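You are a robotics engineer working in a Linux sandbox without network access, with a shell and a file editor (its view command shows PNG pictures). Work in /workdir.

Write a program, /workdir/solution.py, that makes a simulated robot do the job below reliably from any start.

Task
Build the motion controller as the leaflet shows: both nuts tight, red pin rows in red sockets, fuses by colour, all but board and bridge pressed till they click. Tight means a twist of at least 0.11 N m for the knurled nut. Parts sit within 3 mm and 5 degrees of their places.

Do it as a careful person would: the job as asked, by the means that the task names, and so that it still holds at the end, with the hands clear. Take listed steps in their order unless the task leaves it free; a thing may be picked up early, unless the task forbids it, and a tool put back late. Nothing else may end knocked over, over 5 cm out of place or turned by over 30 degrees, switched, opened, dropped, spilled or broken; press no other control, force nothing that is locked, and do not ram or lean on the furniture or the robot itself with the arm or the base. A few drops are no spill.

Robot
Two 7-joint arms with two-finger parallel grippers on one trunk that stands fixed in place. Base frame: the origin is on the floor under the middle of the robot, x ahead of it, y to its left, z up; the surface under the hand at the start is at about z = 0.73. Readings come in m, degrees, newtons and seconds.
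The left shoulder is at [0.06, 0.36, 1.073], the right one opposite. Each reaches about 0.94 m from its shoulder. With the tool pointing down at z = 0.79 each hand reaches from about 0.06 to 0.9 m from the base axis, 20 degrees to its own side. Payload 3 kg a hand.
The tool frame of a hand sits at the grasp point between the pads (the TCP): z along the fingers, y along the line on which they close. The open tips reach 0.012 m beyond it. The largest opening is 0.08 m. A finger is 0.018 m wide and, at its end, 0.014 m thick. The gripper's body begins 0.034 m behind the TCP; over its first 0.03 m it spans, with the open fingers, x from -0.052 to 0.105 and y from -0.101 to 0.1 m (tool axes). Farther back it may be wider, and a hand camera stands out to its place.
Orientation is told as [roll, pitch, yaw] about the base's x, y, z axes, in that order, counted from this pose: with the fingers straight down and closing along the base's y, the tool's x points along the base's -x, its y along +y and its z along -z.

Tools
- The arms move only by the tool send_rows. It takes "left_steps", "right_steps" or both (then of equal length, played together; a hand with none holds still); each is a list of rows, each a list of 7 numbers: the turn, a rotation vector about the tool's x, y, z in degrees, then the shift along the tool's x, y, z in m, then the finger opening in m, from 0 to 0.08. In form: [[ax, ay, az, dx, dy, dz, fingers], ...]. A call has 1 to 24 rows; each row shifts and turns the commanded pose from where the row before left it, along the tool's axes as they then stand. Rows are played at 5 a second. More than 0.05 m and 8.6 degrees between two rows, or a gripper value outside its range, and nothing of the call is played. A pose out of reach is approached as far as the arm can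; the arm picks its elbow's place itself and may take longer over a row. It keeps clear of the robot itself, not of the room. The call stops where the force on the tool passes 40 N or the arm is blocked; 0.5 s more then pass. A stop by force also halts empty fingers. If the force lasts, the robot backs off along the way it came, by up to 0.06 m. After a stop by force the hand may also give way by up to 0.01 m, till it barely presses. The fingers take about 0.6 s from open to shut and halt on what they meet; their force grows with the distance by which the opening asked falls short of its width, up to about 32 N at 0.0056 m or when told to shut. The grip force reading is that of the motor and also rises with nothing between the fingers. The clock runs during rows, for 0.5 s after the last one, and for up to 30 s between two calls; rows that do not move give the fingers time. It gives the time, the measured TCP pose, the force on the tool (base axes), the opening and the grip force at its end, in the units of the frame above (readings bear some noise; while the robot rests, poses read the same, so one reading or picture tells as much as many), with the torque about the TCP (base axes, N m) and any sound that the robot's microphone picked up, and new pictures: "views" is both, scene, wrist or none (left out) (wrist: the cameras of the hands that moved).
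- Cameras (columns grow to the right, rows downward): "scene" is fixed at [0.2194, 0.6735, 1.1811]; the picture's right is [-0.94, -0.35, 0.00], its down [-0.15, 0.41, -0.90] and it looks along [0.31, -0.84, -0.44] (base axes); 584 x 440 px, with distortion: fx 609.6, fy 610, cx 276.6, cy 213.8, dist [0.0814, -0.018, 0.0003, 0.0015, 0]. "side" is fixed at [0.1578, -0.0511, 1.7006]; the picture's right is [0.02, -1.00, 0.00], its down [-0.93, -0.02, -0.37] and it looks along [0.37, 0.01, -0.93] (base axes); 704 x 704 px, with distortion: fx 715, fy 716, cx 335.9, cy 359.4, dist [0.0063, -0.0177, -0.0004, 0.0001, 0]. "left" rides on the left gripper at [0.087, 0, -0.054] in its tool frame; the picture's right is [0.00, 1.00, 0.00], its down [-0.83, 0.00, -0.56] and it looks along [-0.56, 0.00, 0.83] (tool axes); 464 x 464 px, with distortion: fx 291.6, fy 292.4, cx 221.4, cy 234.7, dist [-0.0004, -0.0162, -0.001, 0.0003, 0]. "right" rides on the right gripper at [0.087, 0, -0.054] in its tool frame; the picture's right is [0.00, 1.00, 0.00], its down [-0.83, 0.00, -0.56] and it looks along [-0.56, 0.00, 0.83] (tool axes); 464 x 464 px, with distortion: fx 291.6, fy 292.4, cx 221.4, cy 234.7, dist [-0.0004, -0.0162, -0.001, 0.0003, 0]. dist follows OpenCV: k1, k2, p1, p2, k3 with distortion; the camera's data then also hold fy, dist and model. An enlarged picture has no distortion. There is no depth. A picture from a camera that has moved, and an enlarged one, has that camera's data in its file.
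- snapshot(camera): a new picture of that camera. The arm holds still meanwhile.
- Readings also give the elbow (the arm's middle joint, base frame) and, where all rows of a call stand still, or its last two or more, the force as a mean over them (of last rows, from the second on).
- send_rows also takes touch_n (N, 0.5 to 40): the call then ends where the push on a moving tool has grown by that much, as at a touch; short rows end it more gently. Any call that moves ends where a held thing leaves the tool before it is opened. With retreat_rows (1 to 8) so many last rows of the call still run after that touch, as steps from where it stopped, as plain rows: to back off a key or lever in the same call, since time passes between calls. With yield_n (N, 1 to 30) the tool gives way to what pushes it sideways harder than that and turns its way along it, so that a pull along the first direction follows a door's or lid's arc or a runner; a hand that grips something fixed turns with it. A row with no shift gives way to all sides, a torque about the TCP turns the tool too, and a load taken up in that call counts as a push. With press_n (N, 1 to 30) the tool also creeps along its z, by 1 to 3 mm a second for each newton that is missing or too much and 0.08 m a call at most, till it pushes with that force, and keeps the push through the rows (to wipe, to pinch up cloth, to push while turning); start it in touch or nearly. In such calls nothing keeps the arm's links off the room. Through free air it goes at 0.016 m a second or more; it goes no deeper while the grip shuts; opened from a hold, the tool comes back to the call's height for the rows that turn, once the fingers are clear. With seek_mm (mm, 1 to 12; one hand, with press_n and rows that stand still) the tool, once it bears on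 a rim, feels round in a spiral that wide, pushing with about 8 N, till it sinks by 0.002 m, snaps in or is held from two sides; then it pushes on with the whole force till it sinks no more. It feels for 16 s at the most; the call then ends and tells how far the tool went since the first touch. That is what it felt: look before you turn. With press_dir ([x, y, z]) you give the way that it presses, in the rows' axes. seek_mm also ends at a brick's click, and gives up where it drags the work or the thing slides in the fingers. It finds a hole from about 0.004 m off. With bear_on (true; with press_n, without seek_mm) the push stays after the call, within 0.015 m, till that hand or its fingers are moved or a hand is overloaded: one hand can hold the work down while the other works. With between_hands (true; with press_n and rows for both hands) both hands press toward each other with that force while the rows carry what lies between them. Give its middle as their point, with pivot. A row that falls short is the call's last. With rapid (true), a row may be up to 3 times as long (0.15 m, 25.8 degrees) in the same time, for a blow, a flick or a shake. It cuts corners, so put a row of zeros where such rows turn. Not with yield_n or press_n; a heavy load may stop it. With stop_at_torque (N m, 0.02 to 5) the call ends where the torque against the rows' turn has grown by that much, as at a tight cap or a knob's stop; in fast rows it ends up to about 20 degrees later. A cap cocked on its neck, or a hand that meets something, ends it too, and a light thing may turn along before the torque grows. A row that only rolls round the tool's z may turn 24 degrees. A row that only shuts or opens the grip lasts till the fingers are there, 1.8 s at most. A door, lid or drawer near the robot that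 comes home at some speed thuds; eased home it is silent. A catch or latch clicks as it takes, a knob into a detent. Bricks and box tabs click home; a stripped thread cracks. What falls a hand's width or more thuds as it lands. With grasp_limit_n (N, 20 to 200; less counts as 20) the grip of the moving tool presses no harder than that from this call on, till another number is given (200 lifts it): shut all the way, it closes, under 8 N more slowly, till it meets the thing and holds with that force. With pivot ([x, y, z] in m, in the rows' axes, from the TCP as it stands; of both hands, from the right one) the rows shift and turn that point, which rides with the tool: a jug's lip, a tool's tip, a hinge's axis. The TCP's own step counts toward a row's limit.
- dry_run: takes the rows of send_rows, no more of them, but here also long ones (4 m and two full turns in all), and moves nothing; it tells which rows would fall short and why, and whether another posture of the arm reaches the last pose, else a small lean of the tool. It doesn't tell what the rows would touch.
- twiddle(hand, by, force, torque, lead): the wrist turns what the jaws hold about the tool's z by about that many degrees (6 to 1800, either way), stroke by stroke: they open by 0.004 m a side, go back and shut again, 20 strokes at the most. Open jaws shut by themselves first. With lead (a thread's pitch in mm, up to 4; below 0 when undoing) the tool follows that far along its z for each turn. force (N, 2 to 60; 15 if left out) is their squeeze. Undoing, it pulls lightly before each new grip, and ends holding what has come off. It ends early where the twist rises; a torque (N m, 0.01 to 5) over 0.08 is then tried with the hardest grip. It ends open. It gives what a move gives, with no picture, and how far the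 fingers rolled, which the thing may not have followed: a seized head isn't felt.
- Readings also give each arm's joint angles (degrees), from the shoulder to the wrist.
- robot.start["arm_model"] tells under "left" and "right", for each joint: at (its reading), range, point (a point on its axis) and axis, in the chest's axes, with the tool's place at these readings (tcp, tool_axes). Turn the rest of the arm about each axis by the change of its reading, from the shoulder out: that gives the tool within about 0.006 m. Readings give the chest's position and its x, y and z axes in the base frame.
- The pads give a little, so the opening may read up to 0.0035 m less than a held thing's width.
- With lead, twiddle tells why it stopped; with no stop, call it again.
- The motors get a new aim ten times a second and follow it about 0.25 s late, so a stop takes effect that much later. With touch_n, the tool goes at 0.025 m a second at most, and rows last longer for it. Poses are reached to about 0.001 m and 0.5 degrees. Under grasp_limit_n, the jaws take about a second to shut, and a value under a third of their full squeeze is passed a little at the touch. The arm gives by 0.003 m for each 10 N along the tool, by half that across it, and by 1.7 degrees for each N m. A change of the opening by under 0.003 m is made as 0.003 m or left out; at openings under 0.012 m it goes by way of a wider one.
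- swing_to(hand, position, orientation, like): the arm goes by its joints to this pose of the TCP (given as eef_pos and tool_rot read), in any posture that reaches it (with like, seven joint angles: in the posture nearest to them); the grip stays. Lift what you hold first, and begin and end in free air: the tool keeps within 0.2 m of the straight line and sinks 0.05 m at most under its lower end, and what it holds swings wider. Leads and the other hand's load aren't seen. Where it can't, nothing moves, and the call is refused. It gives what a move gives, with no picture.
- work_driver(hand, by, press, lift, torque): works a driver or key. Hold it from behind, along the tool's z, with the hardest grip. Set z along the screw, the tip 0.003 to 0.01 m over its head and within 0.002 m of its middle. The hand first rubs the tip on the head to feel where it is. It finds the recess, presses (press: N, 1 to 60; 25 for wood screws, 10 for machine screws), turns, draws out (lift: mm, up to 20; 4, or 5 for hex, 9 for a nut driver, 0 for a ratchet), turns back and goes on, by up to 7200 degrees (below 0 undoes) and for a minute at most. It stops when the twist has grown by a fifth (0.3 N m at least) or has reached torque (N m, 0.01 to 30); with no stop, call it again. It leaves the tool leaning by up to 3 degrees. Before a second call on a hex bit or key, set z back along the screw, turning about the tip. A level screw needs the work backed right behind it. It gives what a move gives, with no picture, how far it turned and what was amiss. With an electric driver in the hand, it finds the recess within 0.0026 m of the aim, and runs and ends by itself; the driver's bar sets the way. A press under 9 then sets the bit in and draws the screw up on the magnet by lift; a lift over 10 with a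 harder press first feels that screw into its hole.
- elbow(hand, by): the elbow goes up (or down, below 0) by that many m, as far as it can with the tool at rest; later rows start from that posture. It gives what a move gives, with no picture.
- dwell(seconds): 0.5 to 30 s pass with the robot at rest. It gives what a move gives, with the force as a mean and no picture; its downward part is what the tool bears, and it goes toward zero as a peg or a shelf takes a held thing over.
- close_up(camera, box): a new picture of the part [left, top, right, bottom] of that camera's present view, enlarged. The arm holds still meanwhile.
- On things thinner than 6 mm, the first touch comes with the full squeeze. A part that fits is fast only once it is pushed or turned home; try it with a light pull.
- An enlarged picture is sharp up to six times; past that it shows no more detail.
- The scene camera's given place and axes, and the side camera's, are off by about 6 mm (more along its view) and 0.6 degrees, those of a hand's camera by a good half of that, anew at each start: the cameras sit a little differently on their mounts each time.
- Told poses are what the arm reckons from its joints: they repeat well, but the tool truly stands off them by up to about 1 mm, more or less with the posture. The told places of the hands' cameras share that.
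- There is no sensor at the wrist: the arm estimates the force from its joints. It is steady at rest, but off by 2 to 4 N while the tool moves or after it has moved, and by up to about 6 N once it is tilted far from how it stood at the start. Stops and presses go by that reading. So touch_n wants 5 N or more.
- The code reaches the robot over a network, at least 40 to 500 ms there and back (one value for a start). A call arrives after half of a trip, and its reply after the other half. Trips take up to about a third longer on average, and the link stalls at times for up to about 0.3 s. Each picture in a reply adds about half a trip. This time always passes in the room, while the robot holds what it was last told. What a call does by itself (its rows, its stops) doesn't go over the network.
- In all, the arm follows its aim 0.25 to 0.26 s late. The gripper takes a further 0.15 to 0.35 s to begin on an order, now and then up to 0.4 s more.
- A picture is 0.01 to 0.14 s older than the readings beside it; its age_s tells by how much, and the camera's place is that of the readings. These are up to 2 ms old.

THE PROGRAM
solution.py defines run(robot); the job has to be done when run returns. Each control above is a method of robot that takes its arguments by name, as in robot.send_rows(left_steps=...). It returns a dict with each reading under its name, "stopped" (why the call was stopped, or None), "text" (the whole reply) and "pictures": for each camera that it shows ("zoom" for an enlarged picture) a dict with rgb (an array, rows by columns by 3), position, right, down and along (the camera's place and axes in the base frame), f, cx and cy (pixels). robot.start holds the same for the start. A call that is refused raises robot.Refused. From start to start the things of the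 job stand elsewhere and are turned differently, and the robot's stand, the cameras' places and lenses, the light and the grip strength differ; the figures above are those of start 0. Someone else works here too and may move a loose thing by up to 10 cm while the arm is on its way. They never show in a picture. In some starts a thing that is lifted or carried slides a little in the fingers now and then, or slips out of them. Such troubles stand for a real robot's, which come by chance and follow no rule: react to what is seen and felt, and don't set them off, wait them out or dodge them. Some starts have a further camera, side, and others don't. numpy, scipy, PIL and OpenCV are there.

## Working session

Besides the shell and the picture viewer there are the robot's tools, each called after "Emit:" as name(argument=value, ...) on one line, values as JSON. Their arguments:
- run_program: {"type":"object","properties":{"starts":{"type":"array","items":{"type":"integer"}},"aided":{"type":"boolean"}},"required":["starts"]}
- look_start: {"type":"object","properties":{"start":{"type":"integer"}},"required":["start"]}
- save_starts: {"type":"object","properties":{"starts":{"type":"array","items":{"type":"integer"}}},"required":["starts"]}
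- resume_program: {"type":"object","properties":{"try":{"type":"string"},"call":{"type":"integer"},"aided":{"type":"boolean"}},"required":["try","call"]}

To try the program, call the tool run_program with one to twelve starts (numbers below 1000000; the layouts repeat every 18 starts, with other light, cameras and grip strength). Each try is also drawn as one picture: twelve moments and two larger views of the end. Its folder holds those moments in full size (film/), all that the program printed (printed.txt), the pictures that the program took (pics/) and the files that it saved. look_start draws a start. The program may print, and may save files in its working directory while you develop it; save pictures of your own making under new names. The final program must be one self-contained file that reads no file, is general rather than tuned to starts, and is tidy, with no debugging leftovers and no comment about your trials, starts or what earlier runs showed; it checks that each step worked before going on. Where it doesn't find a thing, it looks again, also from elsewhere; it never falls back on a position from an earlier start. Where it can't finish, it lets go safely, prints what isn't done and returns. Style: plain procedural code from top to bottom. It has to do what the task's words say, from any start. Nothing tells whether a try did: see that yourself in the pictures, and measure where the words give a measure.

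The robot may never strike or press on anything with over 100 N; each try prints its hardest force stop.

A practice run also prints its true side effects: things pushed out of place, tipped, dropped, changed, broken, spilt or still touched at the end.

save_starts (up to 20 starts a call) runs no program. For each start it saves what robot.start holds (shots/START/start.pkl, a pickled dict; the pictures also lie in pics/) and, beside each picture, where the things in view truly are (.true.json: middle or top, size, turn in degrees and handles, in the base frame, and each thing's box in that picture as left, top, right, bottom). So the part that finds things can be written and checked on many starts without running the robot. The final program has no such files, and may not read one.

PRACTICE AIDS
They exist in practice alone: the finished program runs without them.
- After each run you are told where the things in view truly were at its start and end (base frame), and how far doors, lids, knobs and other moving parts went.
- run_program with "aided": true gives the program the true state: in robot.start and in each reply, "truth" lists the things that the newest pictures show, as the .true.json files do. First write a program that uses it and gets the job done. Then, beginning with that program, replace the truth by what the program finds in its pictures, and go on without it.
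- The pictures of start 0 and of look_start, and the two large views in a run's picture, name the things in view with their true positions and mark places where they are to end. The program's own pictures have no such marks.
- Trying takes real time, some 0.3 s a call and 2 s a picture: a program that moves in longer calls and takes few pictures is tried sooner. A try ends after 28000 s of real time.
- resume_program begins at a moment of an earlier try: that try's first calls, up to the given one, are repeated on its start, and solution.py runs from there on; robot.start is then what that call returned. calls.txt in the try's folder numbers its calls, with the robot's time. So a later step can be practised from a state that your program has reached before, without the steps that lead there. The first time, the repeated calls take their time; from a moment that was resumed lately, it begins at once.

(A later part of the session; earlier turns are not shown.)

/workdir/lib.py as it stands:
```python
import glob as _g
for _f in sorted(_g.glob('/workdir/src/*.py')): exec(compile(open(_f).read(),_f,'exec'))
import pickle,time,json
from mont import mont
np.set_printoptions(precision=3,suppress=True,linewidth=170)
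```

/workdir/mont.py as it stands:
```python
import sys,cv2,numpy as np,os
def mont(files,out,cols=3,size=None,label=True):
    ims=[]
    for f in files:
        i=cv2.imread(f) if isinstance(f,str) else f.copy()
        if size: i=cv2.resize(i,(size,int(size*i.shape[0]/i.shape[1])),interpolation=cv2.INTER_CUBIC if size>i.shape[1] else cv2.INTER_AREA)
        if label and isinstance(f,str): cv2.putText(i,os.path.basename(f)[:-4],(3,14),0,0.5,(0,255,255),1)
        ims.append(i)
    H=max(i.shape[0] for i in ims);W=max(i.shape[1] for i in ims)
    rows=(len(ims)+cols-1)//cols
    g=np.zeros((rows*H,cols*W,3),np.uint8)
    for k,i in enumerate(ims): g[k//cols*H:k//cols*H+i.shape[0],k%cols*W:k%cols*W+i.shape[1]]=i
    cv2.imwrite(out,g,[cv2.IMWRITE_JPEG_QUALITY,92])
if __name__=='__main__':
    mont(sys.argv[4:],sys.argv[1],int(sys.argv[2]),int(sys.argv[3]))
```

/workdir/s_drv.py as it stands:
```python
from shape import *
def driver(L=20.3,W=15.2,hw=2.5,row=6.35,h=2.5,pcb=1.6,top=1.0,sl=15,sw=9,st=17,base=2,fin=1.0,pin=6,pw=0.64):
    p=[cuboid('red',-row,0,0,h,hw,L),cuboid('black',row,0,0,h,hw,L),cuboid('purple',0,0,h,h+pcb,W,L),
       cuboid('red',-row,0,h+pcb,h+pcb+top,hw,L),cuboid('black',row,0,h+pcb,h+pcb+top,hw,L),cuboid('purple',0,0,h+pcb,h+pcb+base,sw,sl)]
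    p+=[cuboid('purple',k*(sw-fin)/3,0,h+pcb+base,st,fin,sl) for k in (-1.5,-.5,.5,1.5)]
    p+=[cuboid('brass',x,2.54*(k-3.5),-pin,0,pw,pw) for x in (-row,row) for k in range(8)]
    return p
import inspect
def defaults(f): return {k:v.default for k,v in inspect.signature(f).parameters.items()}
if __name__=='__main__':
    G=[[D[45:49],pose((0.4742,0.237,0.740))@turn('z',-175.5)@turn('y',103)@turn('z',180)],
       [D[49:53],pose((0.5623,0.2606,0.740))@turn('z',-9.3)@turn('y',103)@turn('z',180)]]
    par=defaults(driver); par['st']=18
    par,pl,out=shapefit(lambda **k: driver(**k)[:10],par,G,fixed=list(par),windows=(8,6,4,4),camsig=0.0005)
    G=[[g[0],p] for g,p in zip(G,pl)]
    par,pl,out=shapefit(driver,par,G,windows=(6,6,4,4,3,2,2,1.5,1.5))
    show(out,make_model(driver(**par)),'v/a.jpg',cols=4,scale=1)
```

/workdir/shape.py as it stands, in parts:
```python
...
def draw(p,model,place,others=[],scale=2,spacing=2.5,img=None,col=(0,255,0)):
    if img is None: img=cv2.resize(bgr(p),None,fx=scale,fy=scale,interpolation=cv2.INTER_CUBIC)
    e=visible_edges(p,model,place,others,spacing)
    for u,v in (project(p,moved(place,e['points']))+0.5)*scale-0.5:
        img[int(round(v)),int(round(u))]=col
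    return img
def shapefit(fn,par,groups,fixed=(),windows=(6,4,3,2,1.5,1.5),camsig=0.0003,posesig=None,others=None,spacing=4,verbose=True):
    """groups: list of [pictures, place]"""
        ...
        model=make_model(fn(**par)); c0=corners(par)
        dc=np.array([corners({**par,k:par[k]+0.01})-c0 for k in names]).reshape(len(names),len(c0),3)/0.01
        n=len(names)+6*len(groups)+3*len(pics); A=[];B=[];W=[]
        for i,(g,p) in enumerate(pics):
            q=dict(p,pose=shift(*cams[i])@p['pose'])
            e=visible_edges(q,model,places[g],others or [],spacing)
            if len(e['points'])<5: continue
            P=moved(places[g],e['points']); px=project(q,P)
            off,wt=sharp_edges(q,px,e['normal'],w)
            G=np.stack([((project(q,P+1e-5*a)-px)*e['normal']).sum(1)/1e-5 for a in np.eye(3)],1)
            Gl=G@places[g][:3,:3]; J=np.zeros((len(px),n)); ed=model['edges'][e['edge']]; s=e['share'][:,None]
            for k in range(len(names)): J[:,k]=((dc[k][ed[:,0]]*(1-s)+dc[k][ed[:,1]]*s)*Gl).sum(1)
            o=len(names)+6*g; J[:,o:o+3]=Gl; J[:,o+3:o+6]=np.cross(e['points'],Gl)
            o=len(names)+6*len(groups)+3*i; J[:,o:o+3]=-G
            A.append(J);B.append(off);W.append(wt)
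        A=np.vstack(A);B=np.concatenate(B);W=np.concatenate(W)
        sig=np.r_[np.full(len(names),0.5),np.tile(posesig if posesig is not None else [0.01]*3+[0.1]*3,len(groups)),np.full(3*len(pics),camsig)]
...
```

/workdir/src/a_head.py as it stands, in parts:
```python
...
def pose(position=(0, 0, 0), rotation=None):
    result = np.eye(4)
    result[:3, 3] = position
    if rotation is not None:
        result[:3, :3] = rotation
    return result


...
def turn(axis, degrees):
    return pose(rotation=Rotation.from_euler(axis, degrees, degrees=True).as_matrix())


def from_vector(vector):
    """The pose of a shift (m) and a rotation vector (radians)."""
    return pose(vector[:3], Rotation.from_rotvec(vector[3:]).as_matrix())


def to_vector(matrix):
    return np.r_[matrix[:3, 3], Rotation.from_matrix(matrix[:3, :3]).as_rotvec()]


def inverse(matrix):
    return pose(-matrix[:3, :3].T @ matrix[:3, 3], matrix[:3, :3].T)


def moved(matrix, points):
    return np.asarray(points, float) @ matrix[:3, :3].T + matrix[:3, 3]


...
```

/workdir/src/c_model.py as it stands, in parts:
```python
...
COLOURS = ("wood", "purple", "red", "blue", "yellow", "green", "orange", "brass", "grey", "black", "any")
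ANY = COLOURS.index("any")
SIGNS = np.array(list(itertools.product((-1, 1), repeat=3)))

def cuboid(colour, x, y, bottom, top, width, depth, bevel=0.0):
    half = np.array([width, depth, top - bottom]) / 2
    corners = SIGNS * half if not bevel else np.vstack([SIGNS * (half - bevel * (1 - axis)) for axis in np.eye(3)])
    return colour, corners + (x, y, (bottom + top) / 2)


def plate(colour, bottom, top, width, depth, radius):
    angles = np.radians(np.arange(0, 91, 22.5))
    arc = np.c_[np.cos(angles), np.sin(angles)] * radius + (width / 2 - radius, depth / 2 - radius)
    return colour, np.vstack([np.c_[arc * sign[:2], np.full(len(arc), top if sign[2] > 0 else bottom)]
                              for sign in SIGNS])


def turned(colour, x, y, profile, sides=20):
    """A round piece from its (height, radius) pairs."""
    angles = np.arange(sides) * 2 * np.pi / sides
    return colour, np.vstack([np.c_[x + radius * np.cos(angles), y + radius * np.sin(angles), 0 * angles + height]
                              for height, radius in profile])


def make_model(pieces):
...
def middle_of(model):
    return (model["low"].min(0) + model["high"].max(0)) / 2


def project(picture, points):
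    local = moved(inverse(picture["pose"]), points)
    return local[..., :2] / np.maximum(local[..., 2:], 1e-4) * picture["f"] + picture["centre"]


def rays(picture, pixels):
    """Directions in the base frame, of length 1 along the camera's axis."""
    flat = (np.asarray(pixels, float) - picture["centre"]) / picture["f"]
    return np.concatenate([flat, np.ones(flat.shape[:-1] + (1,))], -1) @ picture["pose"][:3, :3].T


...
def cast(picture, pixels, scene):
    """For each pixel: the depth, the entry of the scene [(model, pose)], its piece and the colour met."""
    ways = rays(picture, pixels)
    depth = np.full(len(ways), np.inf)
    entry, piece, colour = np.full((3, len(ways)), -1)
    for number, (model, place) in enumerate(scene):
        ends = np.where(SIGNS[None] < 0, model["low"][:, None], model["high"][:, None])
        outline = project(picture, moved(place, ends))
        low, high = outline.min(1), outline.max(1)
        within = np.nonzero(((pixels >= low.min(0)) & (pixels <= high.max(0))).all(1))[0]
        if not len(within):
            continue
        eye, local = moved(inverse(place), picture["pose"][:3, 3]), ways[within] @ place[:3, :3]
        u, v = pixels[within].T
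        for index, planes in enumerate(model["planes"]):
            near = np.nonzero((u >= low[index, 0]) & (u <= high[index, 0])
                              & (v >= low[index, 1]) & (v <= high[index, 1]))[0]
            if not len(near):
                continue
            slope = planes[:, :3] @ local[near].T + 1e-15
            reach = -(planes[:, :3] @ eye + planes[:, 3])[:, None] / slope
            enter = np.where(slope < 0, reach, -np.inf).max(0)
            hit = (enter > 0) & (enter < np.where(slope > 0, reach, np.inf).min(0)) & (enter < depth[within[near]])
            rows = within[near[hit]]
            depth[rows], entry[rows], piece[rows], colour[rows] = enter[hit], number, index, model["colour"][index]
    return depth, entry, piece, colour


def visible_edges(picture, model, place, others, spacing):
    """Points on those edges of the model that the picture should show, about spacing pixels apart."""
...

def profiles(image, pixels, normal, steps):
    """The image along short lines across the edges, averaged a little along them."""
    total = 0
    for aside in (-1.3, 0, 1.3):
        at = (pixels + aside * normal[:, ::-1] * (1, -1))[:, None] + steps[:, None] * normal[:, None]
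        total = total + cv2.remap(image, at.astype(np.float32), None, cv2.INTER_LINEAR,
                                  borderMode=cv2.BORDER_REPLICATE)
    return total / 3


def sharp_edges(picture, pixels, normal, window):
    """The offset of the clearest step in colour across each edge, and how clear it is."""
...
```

View /workdir/v/b.jpg

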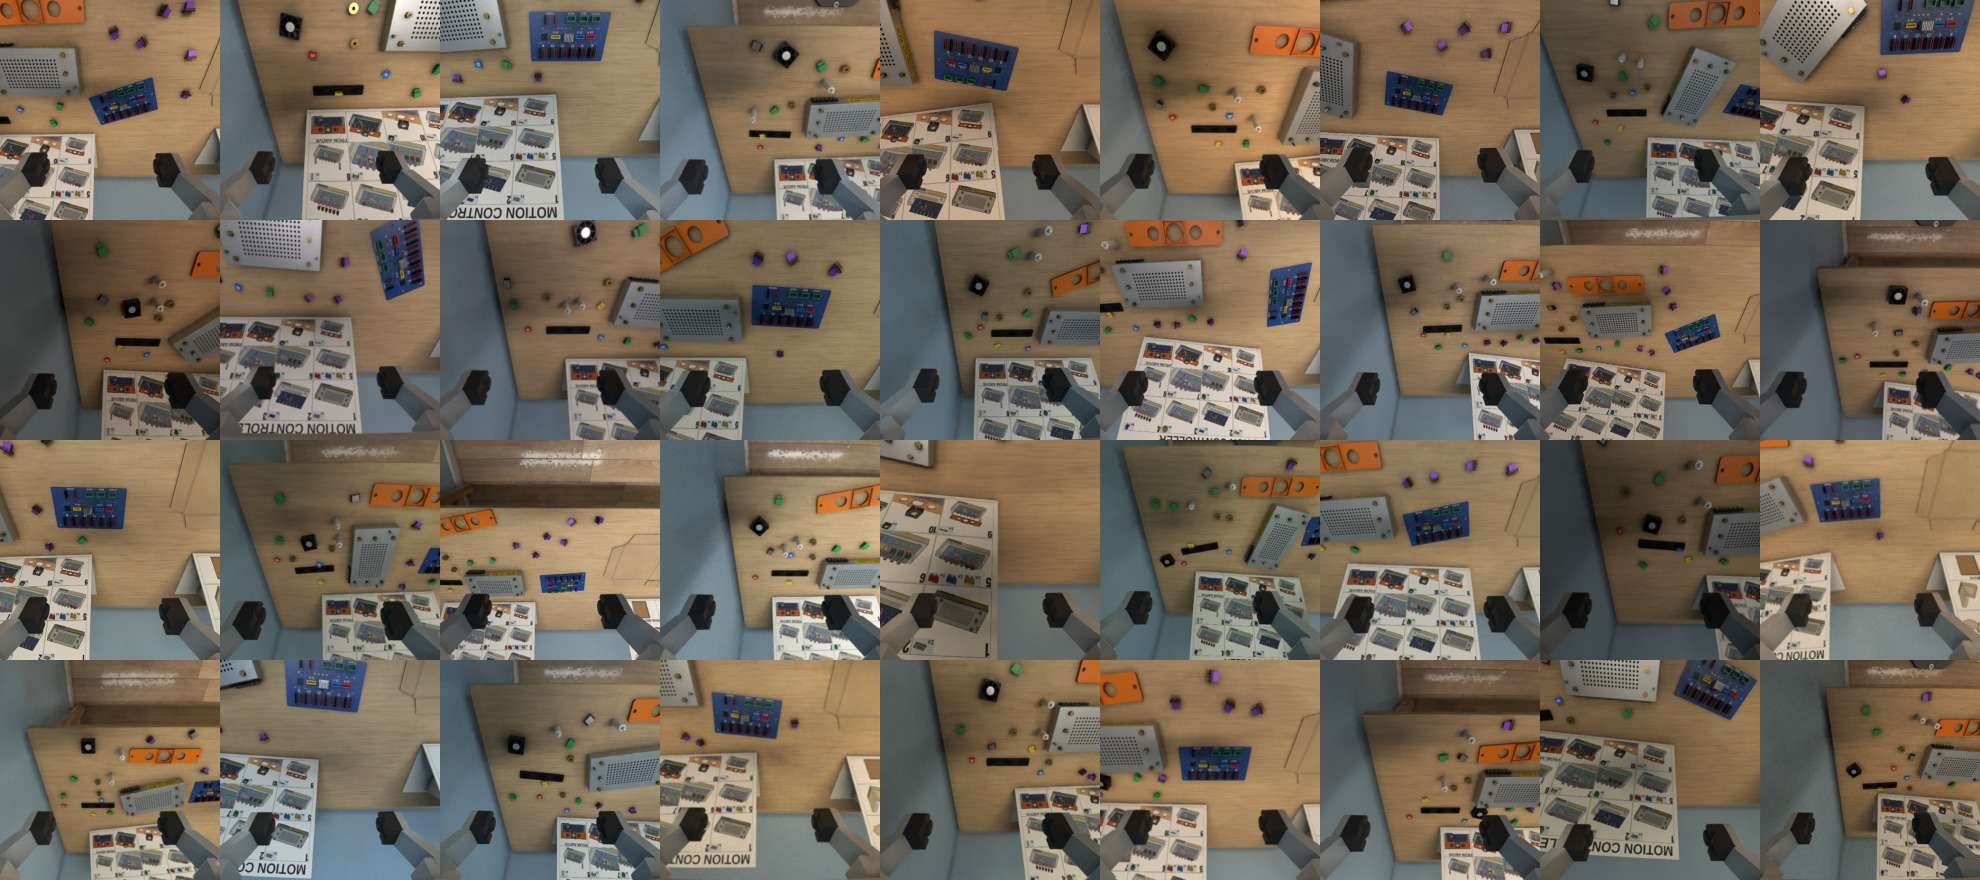

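```bash
cd /workdir && python3 - <<'EOF'
s=open('src/c_model.py').read()
s=s[:s.index('def profiles(')]+'''def within(values, low, high, soft):
    return np.clip(np.minimum(values - low, high - values) / (2 * soft) + 0.5, 0, 1)


def colour_shares(rgb):
    """How well each pixel of a white-balanced picture fits each colour, from 0 to 1."""
    hue, saturation, value = cv2.split(cv2.cvtColor(cv2.GaussianBlur(rgb, (0, 0), 0.7), cv2.COLOR_RGB2HSV))
    shares = {}
    for name, (middle, spread, palest, deepest, darkest) in HUES.items():
        shares[name] = (within((hue - middle + 180) % 360 - 180, -spread, spread, 3 + spread / 6)
                        * within(saturation, palest, deepest, 0.04) * within(value, darkest, 999, darkest / 4))
    dull = within(saturation, -1, 0.2 + 0.14 * within(hue, 170, 250, 15), 0.04)
    shares["grey"] = dull * within(value, 52, 999, 10)
    shares["black"] = np.maximum(within(value, -99, 30, 6), dull * within(value, -99, 95, 15))
    shares["any"] = 0.5 + 0 * hue
    return np.dstack([shares[name] for name in COLOURS])


def develop(shot, place, gains):
    """A picture ready for measuring, taken by a camera at this place."""
    rgb = shot["rgb"].astype(np.float32) * np.float32(gains)
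    return dict(rgb=rgb, pose=place, f=shot["f"], centre=np.array([shot["cx"], shot["cy"]]),
                smooth=cv2.GaussianBlur(np.sqrt(rgb + 8) * 20, (0, 0), 0.9), shares=colour_shares(rgb))


def wood_gains(rgb):
    """The gains that give the table top its usual colour."""
    pixels = cv2.blur(rgb.astype(np.float32), (5, 5))[::3, ::3].reshape(-1, 3) + 1
    tint = np.log(pixels[:, ::2] / pixels[:, 1:2])
    middle = np.log(WOOD[::2] / WOOD[1])
    for spread in (0.2, 0.12, 0.08, 0.08):
        wood = (np.linalg.norm(tint - middle, axis=1) < spread) & (pixels[:, 1] > 35) & (pixels[:, 0] < 250)
        if wood.sum() < 200:
            return np.ones(3)
        middle = np.median(tint[wood], 0)
    return WOOD / (np.exp([middle[0], 0, middle[1]]) * np.percentile(pixels[wood, 1], 65))


def evidence(shares):
    """For each colour, how much a pixel speaks for it rather than for bare table."""
    wood = shares[..., :1]
    result = shares * (1 - wood) - (1 - shares) * (0.3 + 0.7 * wood)
    result[..., ANY] = 0
    return result


def best_matches(picture, model, candidates, radius, others=(), normal=(0, 0, 1), detail=36):
    """Slides each candidate pose in its plane to where the colours fit best: (area, share, pose), best first."""
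    outline = project(picture, moved(np.array(candidates)[0], middle_of(model)))
    eye = picture["pose"][:3, 3]
    scale = picture["f"] / moved(inverse(picture["pose"]) @ candidates[0], middle_of(model))[2]
    size = np.linalg.norm(model["high"].max(0) - model["low"].min(0)) * scale
    step = max(1, int(round(size / detail)))
    count = len(picture["rgb"]) // step
    field = evidence(picture["shares"][:count * step, :count * step])
    field = field.reshape(count, step, count, step, -1).mean((1, 3))
    reach, margin = int(radius * scale / step) + 1, int((radius * scale + 2 * size) / step) + 2
    field = np.pad(field, ((margin, margin), (margin, margin), (0, 0)))
    found = []
    for place in candidates:
        outline = project(picture, moved(place, model["corners"])) / step
        low, high = np.floor(outline.min(0)).astype(int), np.ceil(outline.max(0)).astype(int) + 1
        if low.min() < reach - margin or high.max() > count + margin - reach:
            continue
        cells = np.stack(np.meshgrid(np.arange(low[0], high[0]), np.arange(low[1], high[1])), -1)
        _, entry, _, colour = cast(picture, (cells.reshape(-1, 2) + 0.5) * step - 0.5, [(model, place), *others])
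        colour = np.where((entry == 0) & (colour != ANY), colour, -1).reshape(cells.shape[:2])
        (left, top), (right, bottom) = low + margin - reach, high + margin + reach
        total = np.zeros((2 * reach + 1, 2 * reach + 1), np.float32)
        for index in np.unique(colour[colour >= 0]):
            total += cv2.matchTemplate(np.ascontiguousarray(field[top:bottom, left:right, index]),
                                       np.float32(colour == index), cv2.TM_CCORR)
        offsets = np.stack(np.meshgrid(*[np.arange(-reach, reach + 1)] * 2), -1)
        best = (total - 1e-3 * (offsets ** 2).sum(-1)).argmax()
        middle = moved(place, middle_of(model))
        way = rays(picture, project(picture, middle) + offsets.reshape(-1, 2)[best] * step)
        slid = eye + way * np.dot(middle - eye, normal) / np.dot(way, normal)
        score = total.ravel()[best]
        found.append((score * (step / scale) ** 2, score / max((colour >= 0).sum(), 1),
                      pose(slid - middle) @ place))
    return sorted(found, key=lambda match: -match[0])


def find_edges(picture, pixels, edges, window):
    """How far off each edge lies in the picture, along its normal, and how sure that is."""
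    steps = np.arange(-np.ceil(window) - 3, np.ceil(window) + 3.1, 0.5)
    normal = edges["normal"]
    at = pixels[:, None] + steps[:, None] * normal[:, None]
    values = sum(cv2.remap(picture["smooth"], np.float32(at + aside * (normal[:, ::-1] * (1, -1))[:, None]), None,
                           cv2.INTER_LINEAR, borderMode=cv2.BORDER_REPLICATE) for aside in (-1.3, 0, 1.3)) / 3
    slope = np.linalg.norm(values[:, 6:-4] - values[:, 4:-6], axis=2)
    u, v = np.clip(np.rint(at).astype(int), 0, len(picture["rgb"]) - 1).transpose(2, 0, 1)
    own = picture["shares"][v, u, edges["inside"][:, None]]
    inner, outer = (own[:, :-12] + own[:, 2:-10]) / 2, (own[:, 12:] + own[:, 10:-2]) / 2
    same = (edges["inside"] == edges["outside"])[:, None]
    colours = (0.25 + 0.75 * inner) * (1 - 0.6 * np.where(same, 1 - outer, outer))
    before, top, after = slope[:, :-2], slope[:, 1:-1], slope[:, 2:]
    sure = ((top >= before) & (top > after)) * np.clip((top - 2) / 8, 0, None) ** 0.5 * colours
    best = np.arange(len(sure)), (sure * np.exp(-0.7 * (steps[6:-6] / window) ** 2)).argmax(1)
    bend = np.maximum(2 * top - before - after, 1e-6)
    return steps[6:-6][best[1]] + 0.25 * np.clip((after - before) / bend, -1, 1)[best], np.minimum(sure[best], 1)


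def fit_pose(pictures, model, place, slack, others=(), axes=None, windows=(6, 4, 2.5, 1.5), expected=None):
    """Refines a pose on the edges in the pictures; gives it and the share of the edges that were found.

    slack is how far the pose may stray from the expected one along (mm) and about (degrees) the axes.
    """
    axes = np.eye(3) if axes is None else axes
    expected = place if expected is None else expected
    stiffness = 1 / (np.array(slack) * np.repeat((MM, np.pi / 180), 3)) ** 2
    middle, share = middle_of(model), 0.0
    for window in windows:
        slopes, offsets, weights = [], [], []
        centre = moved(place, middle)
        for picture in pictures:
            size = np.linalg.norm(np.ptp(project(picture, moved(place, model["corners"])), axis=0))
            edges = visible_edges(picture, model, place, list(others), np.clip(size / 70, 2, 5))
            if len(edges["points"]) < 8:
                continue
            points = moved(place, edges["points"])
            pixels = project(picture, points)
            offset, weight = find_edges(picture, pixels, edges, window)
            along = np.stack([((project(picture, points + 1e-5 * axis) - pixels) * edges["normal"]).sum(1) / 1e-5
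                              for axis in axes.T], 1)
            slopes.append(np.c_[along, np.cross((points - centre) @ axes, along)])
            offsets.append(offset)
            weights.append(weight)
        if not slopes:
            return place, 0.0
        slopes, offsets, weights = np.vstack(slopes), np.concatenate(offsets), np.concatenate(weights)
        strayed = np.r_[(centre - moved(expected, middle)) @ axes,
                        to_vector(place @ inverse(expected))[3:] @ axes]
        step = np.zeros(6)
        for tolerance in (1.0, 0.7, 0.5, 0.35, 0.3, 0.3):
            trust = 0.25 * weights / (1 + ((offsets - slopes @ step) / (window * tolerance)) ** 2)
            step = np.linalg.solve(slopes.T @ (slopes * trust[:, None]) + np.diag(stiffness),
                                   slopes.T @ (trust * offsets) - stiffness * strayed)
        place = pose(centre) @ from_vector(np.r_[axes @ step[:3], axes @ step[3:]]) @ pose(-centre) @ place
        share = np.mean((np.abs(offsets - slopes @ step) < 1) & (weights > 0.15))
    return place, share


'''
s=s.replace('''SIGNS = np''','''WOOD = np.array([160.0, 128, 92])
# Hue and its spread, least and most saturation, least brightness.
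HUES = {"wood": (35, 19, 0.2, 0.55, 34), "purple": (275, 32, 0.25, 2, 20), "red": (353, 21, 0.4, 2, 24),
        "blue": (217, 24, 0.42, 2, 24), "yellow": (50, 12, 0.62, 2, 50), "green": (135, 42, 0.3, 2, 16),
        "orange": (23, 11, 0.62, 2, 45), "brass": (45, 21, 0.52, 2, 24)}
SIGNS = np''')
s=s.replace('within = np.nonzero(((pixels >= low','covered = np.nonzero(((pixels >= low').replace('len(within)','len(covered)').replace('ways[within]','ways[covered]').replace('pixels[within]','pixels[covered]').replace('depth[within[near]]','depth[covered[near]]').replace('rows = within[near[hit]]','rows = covered[near[hit]]')
s=s.replace('''    outline = project(picture, moved(np.array(candidates)[0], middle_of(model)))\n''','')
open('src/c_model.py','w').write(s)
s=open('shape.py').read()
s=s.replace("sharp_edges(q,px,e['normal'],w)","find_edges(q,px,e,w)")
open('shape.py','w').write(s)
EOF
cat > dat.py <<'EOF'
from lib import *
HE={'left':np.r_[np.array([2.33,-0.01,-1.15])*MM,np.radians([0.109,0.13,-0.273])],'right':np.r_[np.array([0.10,0.09,-4.76])*MM,np.radians([-0.082,-0.089,0.274])]}
def camT(z):
    R=np.c_[z['right'],z['down'],z['along']]; u,_,v=np.linalg.svd(R)
    return pose(z['position'],u@v)
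S0=pickle.load(open('/workdir/shots/0/start.pkl','rb'))
GAIN={h:wood_gains(S0['pictures'][h]['rgb']) for h in HANDS}
RAW=pickle.load(open('/workdir/data0.pkl','rb'))
class Lazy:
    def __getitem__(s,i):
        if isinstance(i,slice): return [s[k] for k in range(*i.indices(len(RAW)))]
        z=RAW[i]; return {**z,**develop(z,camT(z)@from_vector(HE[z['hand']]),GAIN[z['hand']])}
D=Lazy()
def bgr(p): return np.ascontiguousarray(np.clip(p['rgb'],0,255).astype(np.uint8)[...,::-1])
PAL=np.array([(90,130,160),(220,60,160),(0,0,255),(255,100,0),(0,255,255),(0,200,0),(0,128,255),(0,140,140),(230,230,230),(30,30,30),(255,0,255)],np.uint8)
def classes(p):
    s=p['shares'][...,:10]; k=s.argmax(2); k[s.max(2)<0.4]=10
    return PAL[k]
EOF
python3 -c "
from dat import *
print(GAIN)
idx=[46,51,33,38,54,60,63,65,66,69,71,72,74,75,78,81,28,30]
ims=[]
for i in idx: p=D[i]; ims+=[bgr(p),classes(p)]
mont(ims,'v/b.jpg',8,250)
"
```

```text
{'right': array([1.079, 1.072, 1.05 ]), 'left': array([0.955, 0.953, 0.951])}
```

View /workdir/v/b.jpg

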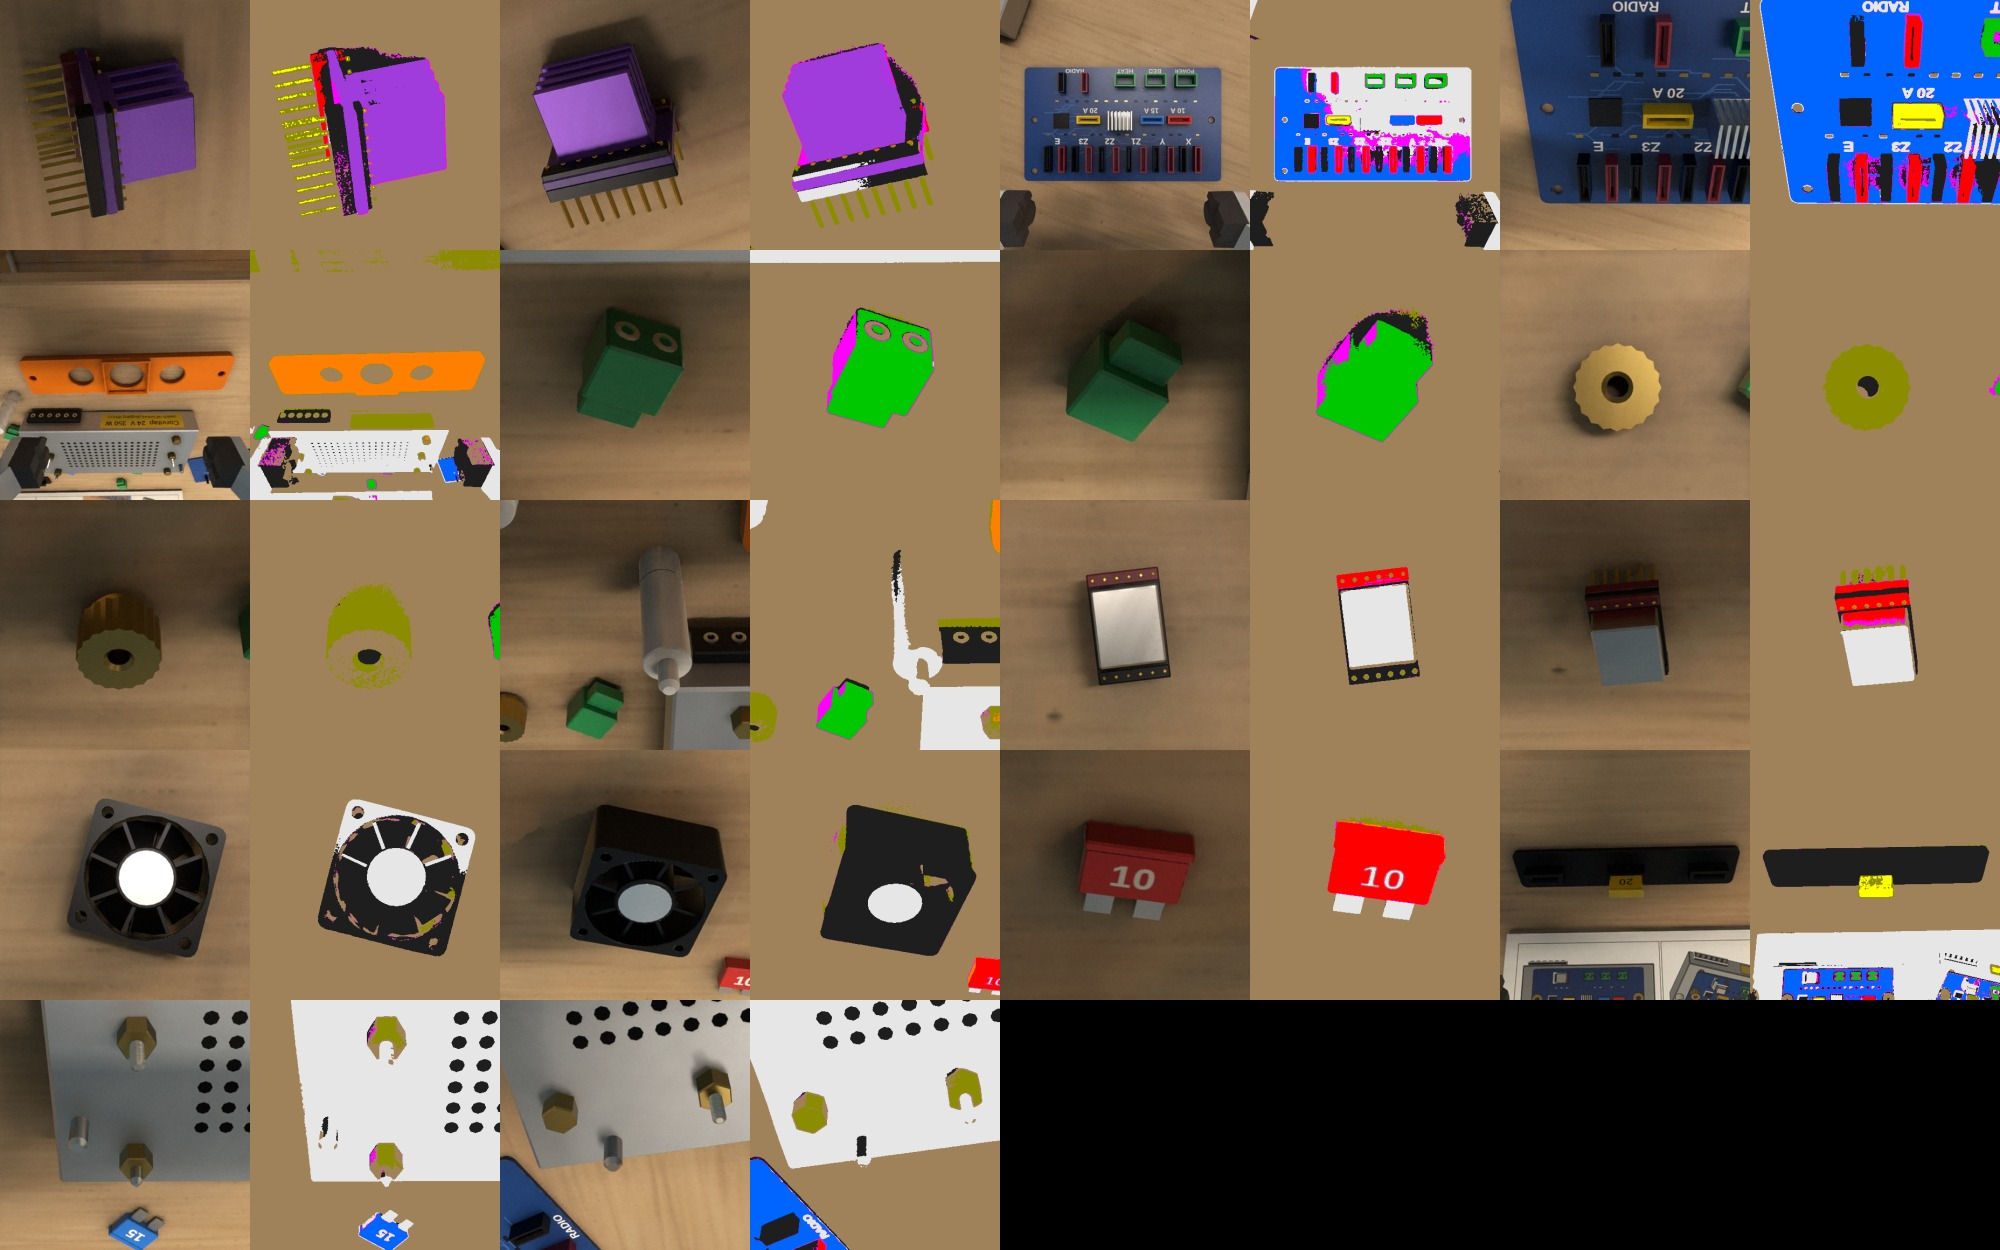

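```bash
cd /workdir && sed -i 's/"green": (135, 42, 0.3, 2, 16)/"green": (125, 52, 0.28, 2, 16)/' src/c_model.py && cat > s_all.py <<'EOF'
from shape import *
from s_drv import driver,defaults
import sys
def block(w=16.5,d=12.5,h=15,fw=14,fd=8,f=8,fy=0.,bev=0.5):
    return [cuboid('green',0,0,0,h,w,d,bev),cuboid('green',0,fy,-f,0,fw,fd,0.5)]
def fuse(w=18.5,d=5,h=11,cw=19.3,cd=5.8,ch=12.8,bx=4.6,bw=5.2,bl=6.5):
    return [cuboid('red',0,0,0,h,w,d,.3),cuboid('red',0,0,h,ch,cw,cd,.3)]+[cuboid('grey',s*bx,0,-bl,0,bw,0.7) for s in (-1,1)]
def radio(L=15.2,row=10,hw=2.5,h=2.5,pcb=1.2,top=1,W=22.5,cw=16,cd=13,ct=10,pin=6):
    p=[cuboid('red',-row,0,0,h,hw,L),cuboid('black',row,0,0,h,hw,L),cuboid('black',0,0,h,h+pcb,W,L),
       cuboid('red',-row,0,h+pcb,h+pcb+top,hw,L),cuboid('black',row,0,h+pcb,h+pcb+top,hw,L),cuboid('grey',0,0,h+pcb,ct,cw,cd)]
    return p+[cuboid('brass',x,2.54*(k-2.5),-pin,0,.64,.64) for x in (-row,row) for k in range(6)]
def nut(r=8,h=11): return [turned('brass',0,0,[(0,r),(h,r)])]
def post(r=6,h=45,tr=2.7,t1=52,t2=54,r2=1.7): return [turned('grey',0,0,[(0,r),(h,r)]),turned('grey',0,0,[(h,tr),(t1,tr),(t2,r2)])]
def fan(w=40,h=20,r=3,hub=8): return [plate('black',0,h,w,w,r),turned('grey',0,0,[(h-1,hub),(h+0.1,hub)])]
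def bridge(L=214,W=48,h=8,r=4,fo=47,fi=41,ft=13):
    t=(fo-fi)/2;m=(fo+fi)/4
    return [plate('orange',0,h,L,W,r)]+[cuboid('orange',s*m,0,h,ft,t,fo) for s in (-1,1)]+[cuboid('orange',0,s*m,h,ft,fi,t) for s in (-1,1)]
def rack(L=125,W=28,h=3,r=4,sx=45,sw=22,sd=7,st=10):
    return [plate('black',0,h,L,W,r)]+[cuboid('black',k*sx,0,h,st,sw,sd) for k in (-1,0,1)]
def rest(model,R,P):
    z=moved(R,model['corners'])[:,2].min(); m=moved(R,middle_of(model))
    return pose((P[0]-m[0],P[1]-m[1],0.73-z))@R
def go(fn,sets,Rs,step=10,top=0,fixed=(),**k):
    par=defaults(fn); m=make_model(fn(**par)); G=[]
    for idx in sets:
        ps=[D[i] for i in idx]; p=ps[top]; t=time.time()
        c=[rest(m,turn('z',a)@R,p['P']) for R in Rs for a in np.arange(0,360,step)]
        f=best_matches(p,m,c,0.012); print('match',[(round(a*1e6),round(b,2)) for a,b,_ in f[:4]],round(time.time()-t,2))
        pl,sh=fit_pose([p],m,f[0][2],(5,5,.5,.3,.3,10),windows=(12,8,6,4)); print(sh)
        G.append([ps,pl])
    par,pl,out=shapefit(fn,par,G,windows=(12,10,8,6,6,4,4,3,2,2,1.5,1.5),fixed=fixed,**k)
    m=make_model(fn(**par))
    print('lowest',[moved(p,m['corners'])[:,2].min()*1000 for p in pl])
    return [draw(p,m,q,scale=1) for p,q in out]
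if __name__=='__main__':
    I=np.eye(4); ims=[]
    for n in sys.argv[1:]:
        print('==',n)
        if n=='driver': ims+=go(driver,[range(45,49),range(49,53)],[turn('y',103)@turn('z',180)],top=3)
        if n=='block': ims+=go(block,[range(59,62),range(62,65)],[turn('x',90)])
        if n=='fuse': ims+=go(fuse,[range(77,80)],[turn('x',88)])
        if n=='radio': ims+=go(radio,[range(71,74)],[I])
        flat=[.01,.01,.0003,.001,.001,.1]
        if n=='nut': ims+=go(nut,[range(65,68)],[I],360,posesig=flat)
        if n=='post': ims+=go(post,[range(68,71)],[I],360,posesig=flat)
        if n=='fan': ims+=go(fan,[range(74,77)],[I],posesig=flat)
        if n=='bridge': ims+=go(bridge,[range(53,59)],[I],3,posesig=flat)
        if n=='rack': ims+=go(rack,[range(80,83)],[I],3,posesig=flat)
    mont(ims,'v/a.jpg',5,400)
EOF
python3 s_all.py driver block fuse radio
```

```text
== driver
match [(219, np.float64(0.57)), (219, np.float64(0.58)), (138, np.float64(0.36)), (130, np.float64(0.34))] 0.14
0.6026548672566372
match [(240, np.float64(0.63)), (180, np.float64(0.47)), (161, np.float64(0.42)), (108, np.float64(0.29))] 0.14
0.6854419410745234
median resid 0.27 inl 0.65251106
L=20.03(0.02), W=15.30(0.03), hw=2.74(0.02), row=6.36(0.01), h=2.26(0.01), pcb=1.67(0.01), top=0.93(0.01), sl=14.43(0.02), sw=9.63(0.02), st=17.10(0.01), base=2.09(0.23), fin=1.38(0.02), pin=6.18(0.01), pw=0.41(0.00)
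[474.015 237.591 738.369] [-179.694  -77.005 -175.828]
[562.942 260.561 738.189] [179.503 -76.968  -8.955]
cams [[-0.3, -0.1, -0.1], [0.0, -0.2, 0.2], [0.3, 0.3, -0.4], [0.0, -0.1, 0.2], [-0.1, 0.3, -0.1], [0.1, -0.0, -0.1], [0.2, -0.2, -0.0], [-0.2, -0.1, 0.2]]
lowest [np.float64(729.7323199579547), np.float64(729.5425243938327)]
== block
match [(366, np.float64(0.97)), (342, np.float64(0.91)), (326, np.float64(0.86)), (323, np.float64(0.86))] 0.05
0.5052631578947369
match [(360, np.float64(0.95)), (337, np.float64(0.89)), (324, np.float64(0.86)), (320, np.float64(0.85))] 0.05
0.3989071038251366
median resid 0.15 inl 0.85668063
w=16.97(0.04), d=13.07(0.09), h=15.02(0.04), fw=13.54(0.04), fd=6.70(0.09), f=7.95(0.03), fy=-0.01(0.06), bev=0.64(0.04)
[614.637 -92.344 737.151] [  90.194    0.022 -112.226]
[ 485.983 -266.222  737.168] [89.886  0.142 57.851]
cams [[-0.1, 0.0, -0.1], [-0.1, 0.1, 0.1], [0.2, -0.1, 0.0], [-0.1, 0.0, -0.1], [0.1, -0.0, 0.2], [-0.0, 0.0, -0.1]]
lowest [np.float64(730.5660852553686), np.float64(730.6174250466903)]
== fuse
match [(253, np.float64(0.81)), (210, np.float64(0.67)), (209, np.float64(0.69)), (153, np.float64(0.49))] 0.06
0.6212121212121212
median resid 0.17 inl 0.87587464
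w=18.41(0.06), d=4.65(0.09), h=11.05(0.08), cw=19.17(0.08), cd=5.52(0.11), ch=13.00(0.05), bx=4.70(0.02), bw=5.09(0.03), bl=6.45(0.04)
[ 583.9   -390.197  733.064] [  88.25    -0.149 -100.693]
cams [[-0.1, -0.1, 0.0], [0.1, -0.1, 0.1], [-0.0, 0.2, -0.1]]
lowest [np.float64(730.6296270446818)]
== radio
match [(230, np.float64(0.66)), (214, np.float64(0.61)), (182, np.float64(0.52)), (172, np.float64(0.49))] 0.09
0.6760204081632653
median resid 0.29 inl 0.7352826
L=15.10(0.04), row=10.27(0.03), hw=2.59(0.03), h=2.44(0.05), pcb=1.62(0.04), top=0.85(0.05), W=23.17(0.09), cw=15.23(0.05), cd=12.83(0.04), ct=10.35(0.06), pin=5.95(0.12)
[ 393.199 -345.566  737.508] [ 0.101 -0.023  6.28 ]
cams [[0.1, 0.1, -0.1], [0.1, -0.2, 0.0], [-0.2, 0.1, 0.1]]
lowest [np.float64(731.5425976334402)]
```

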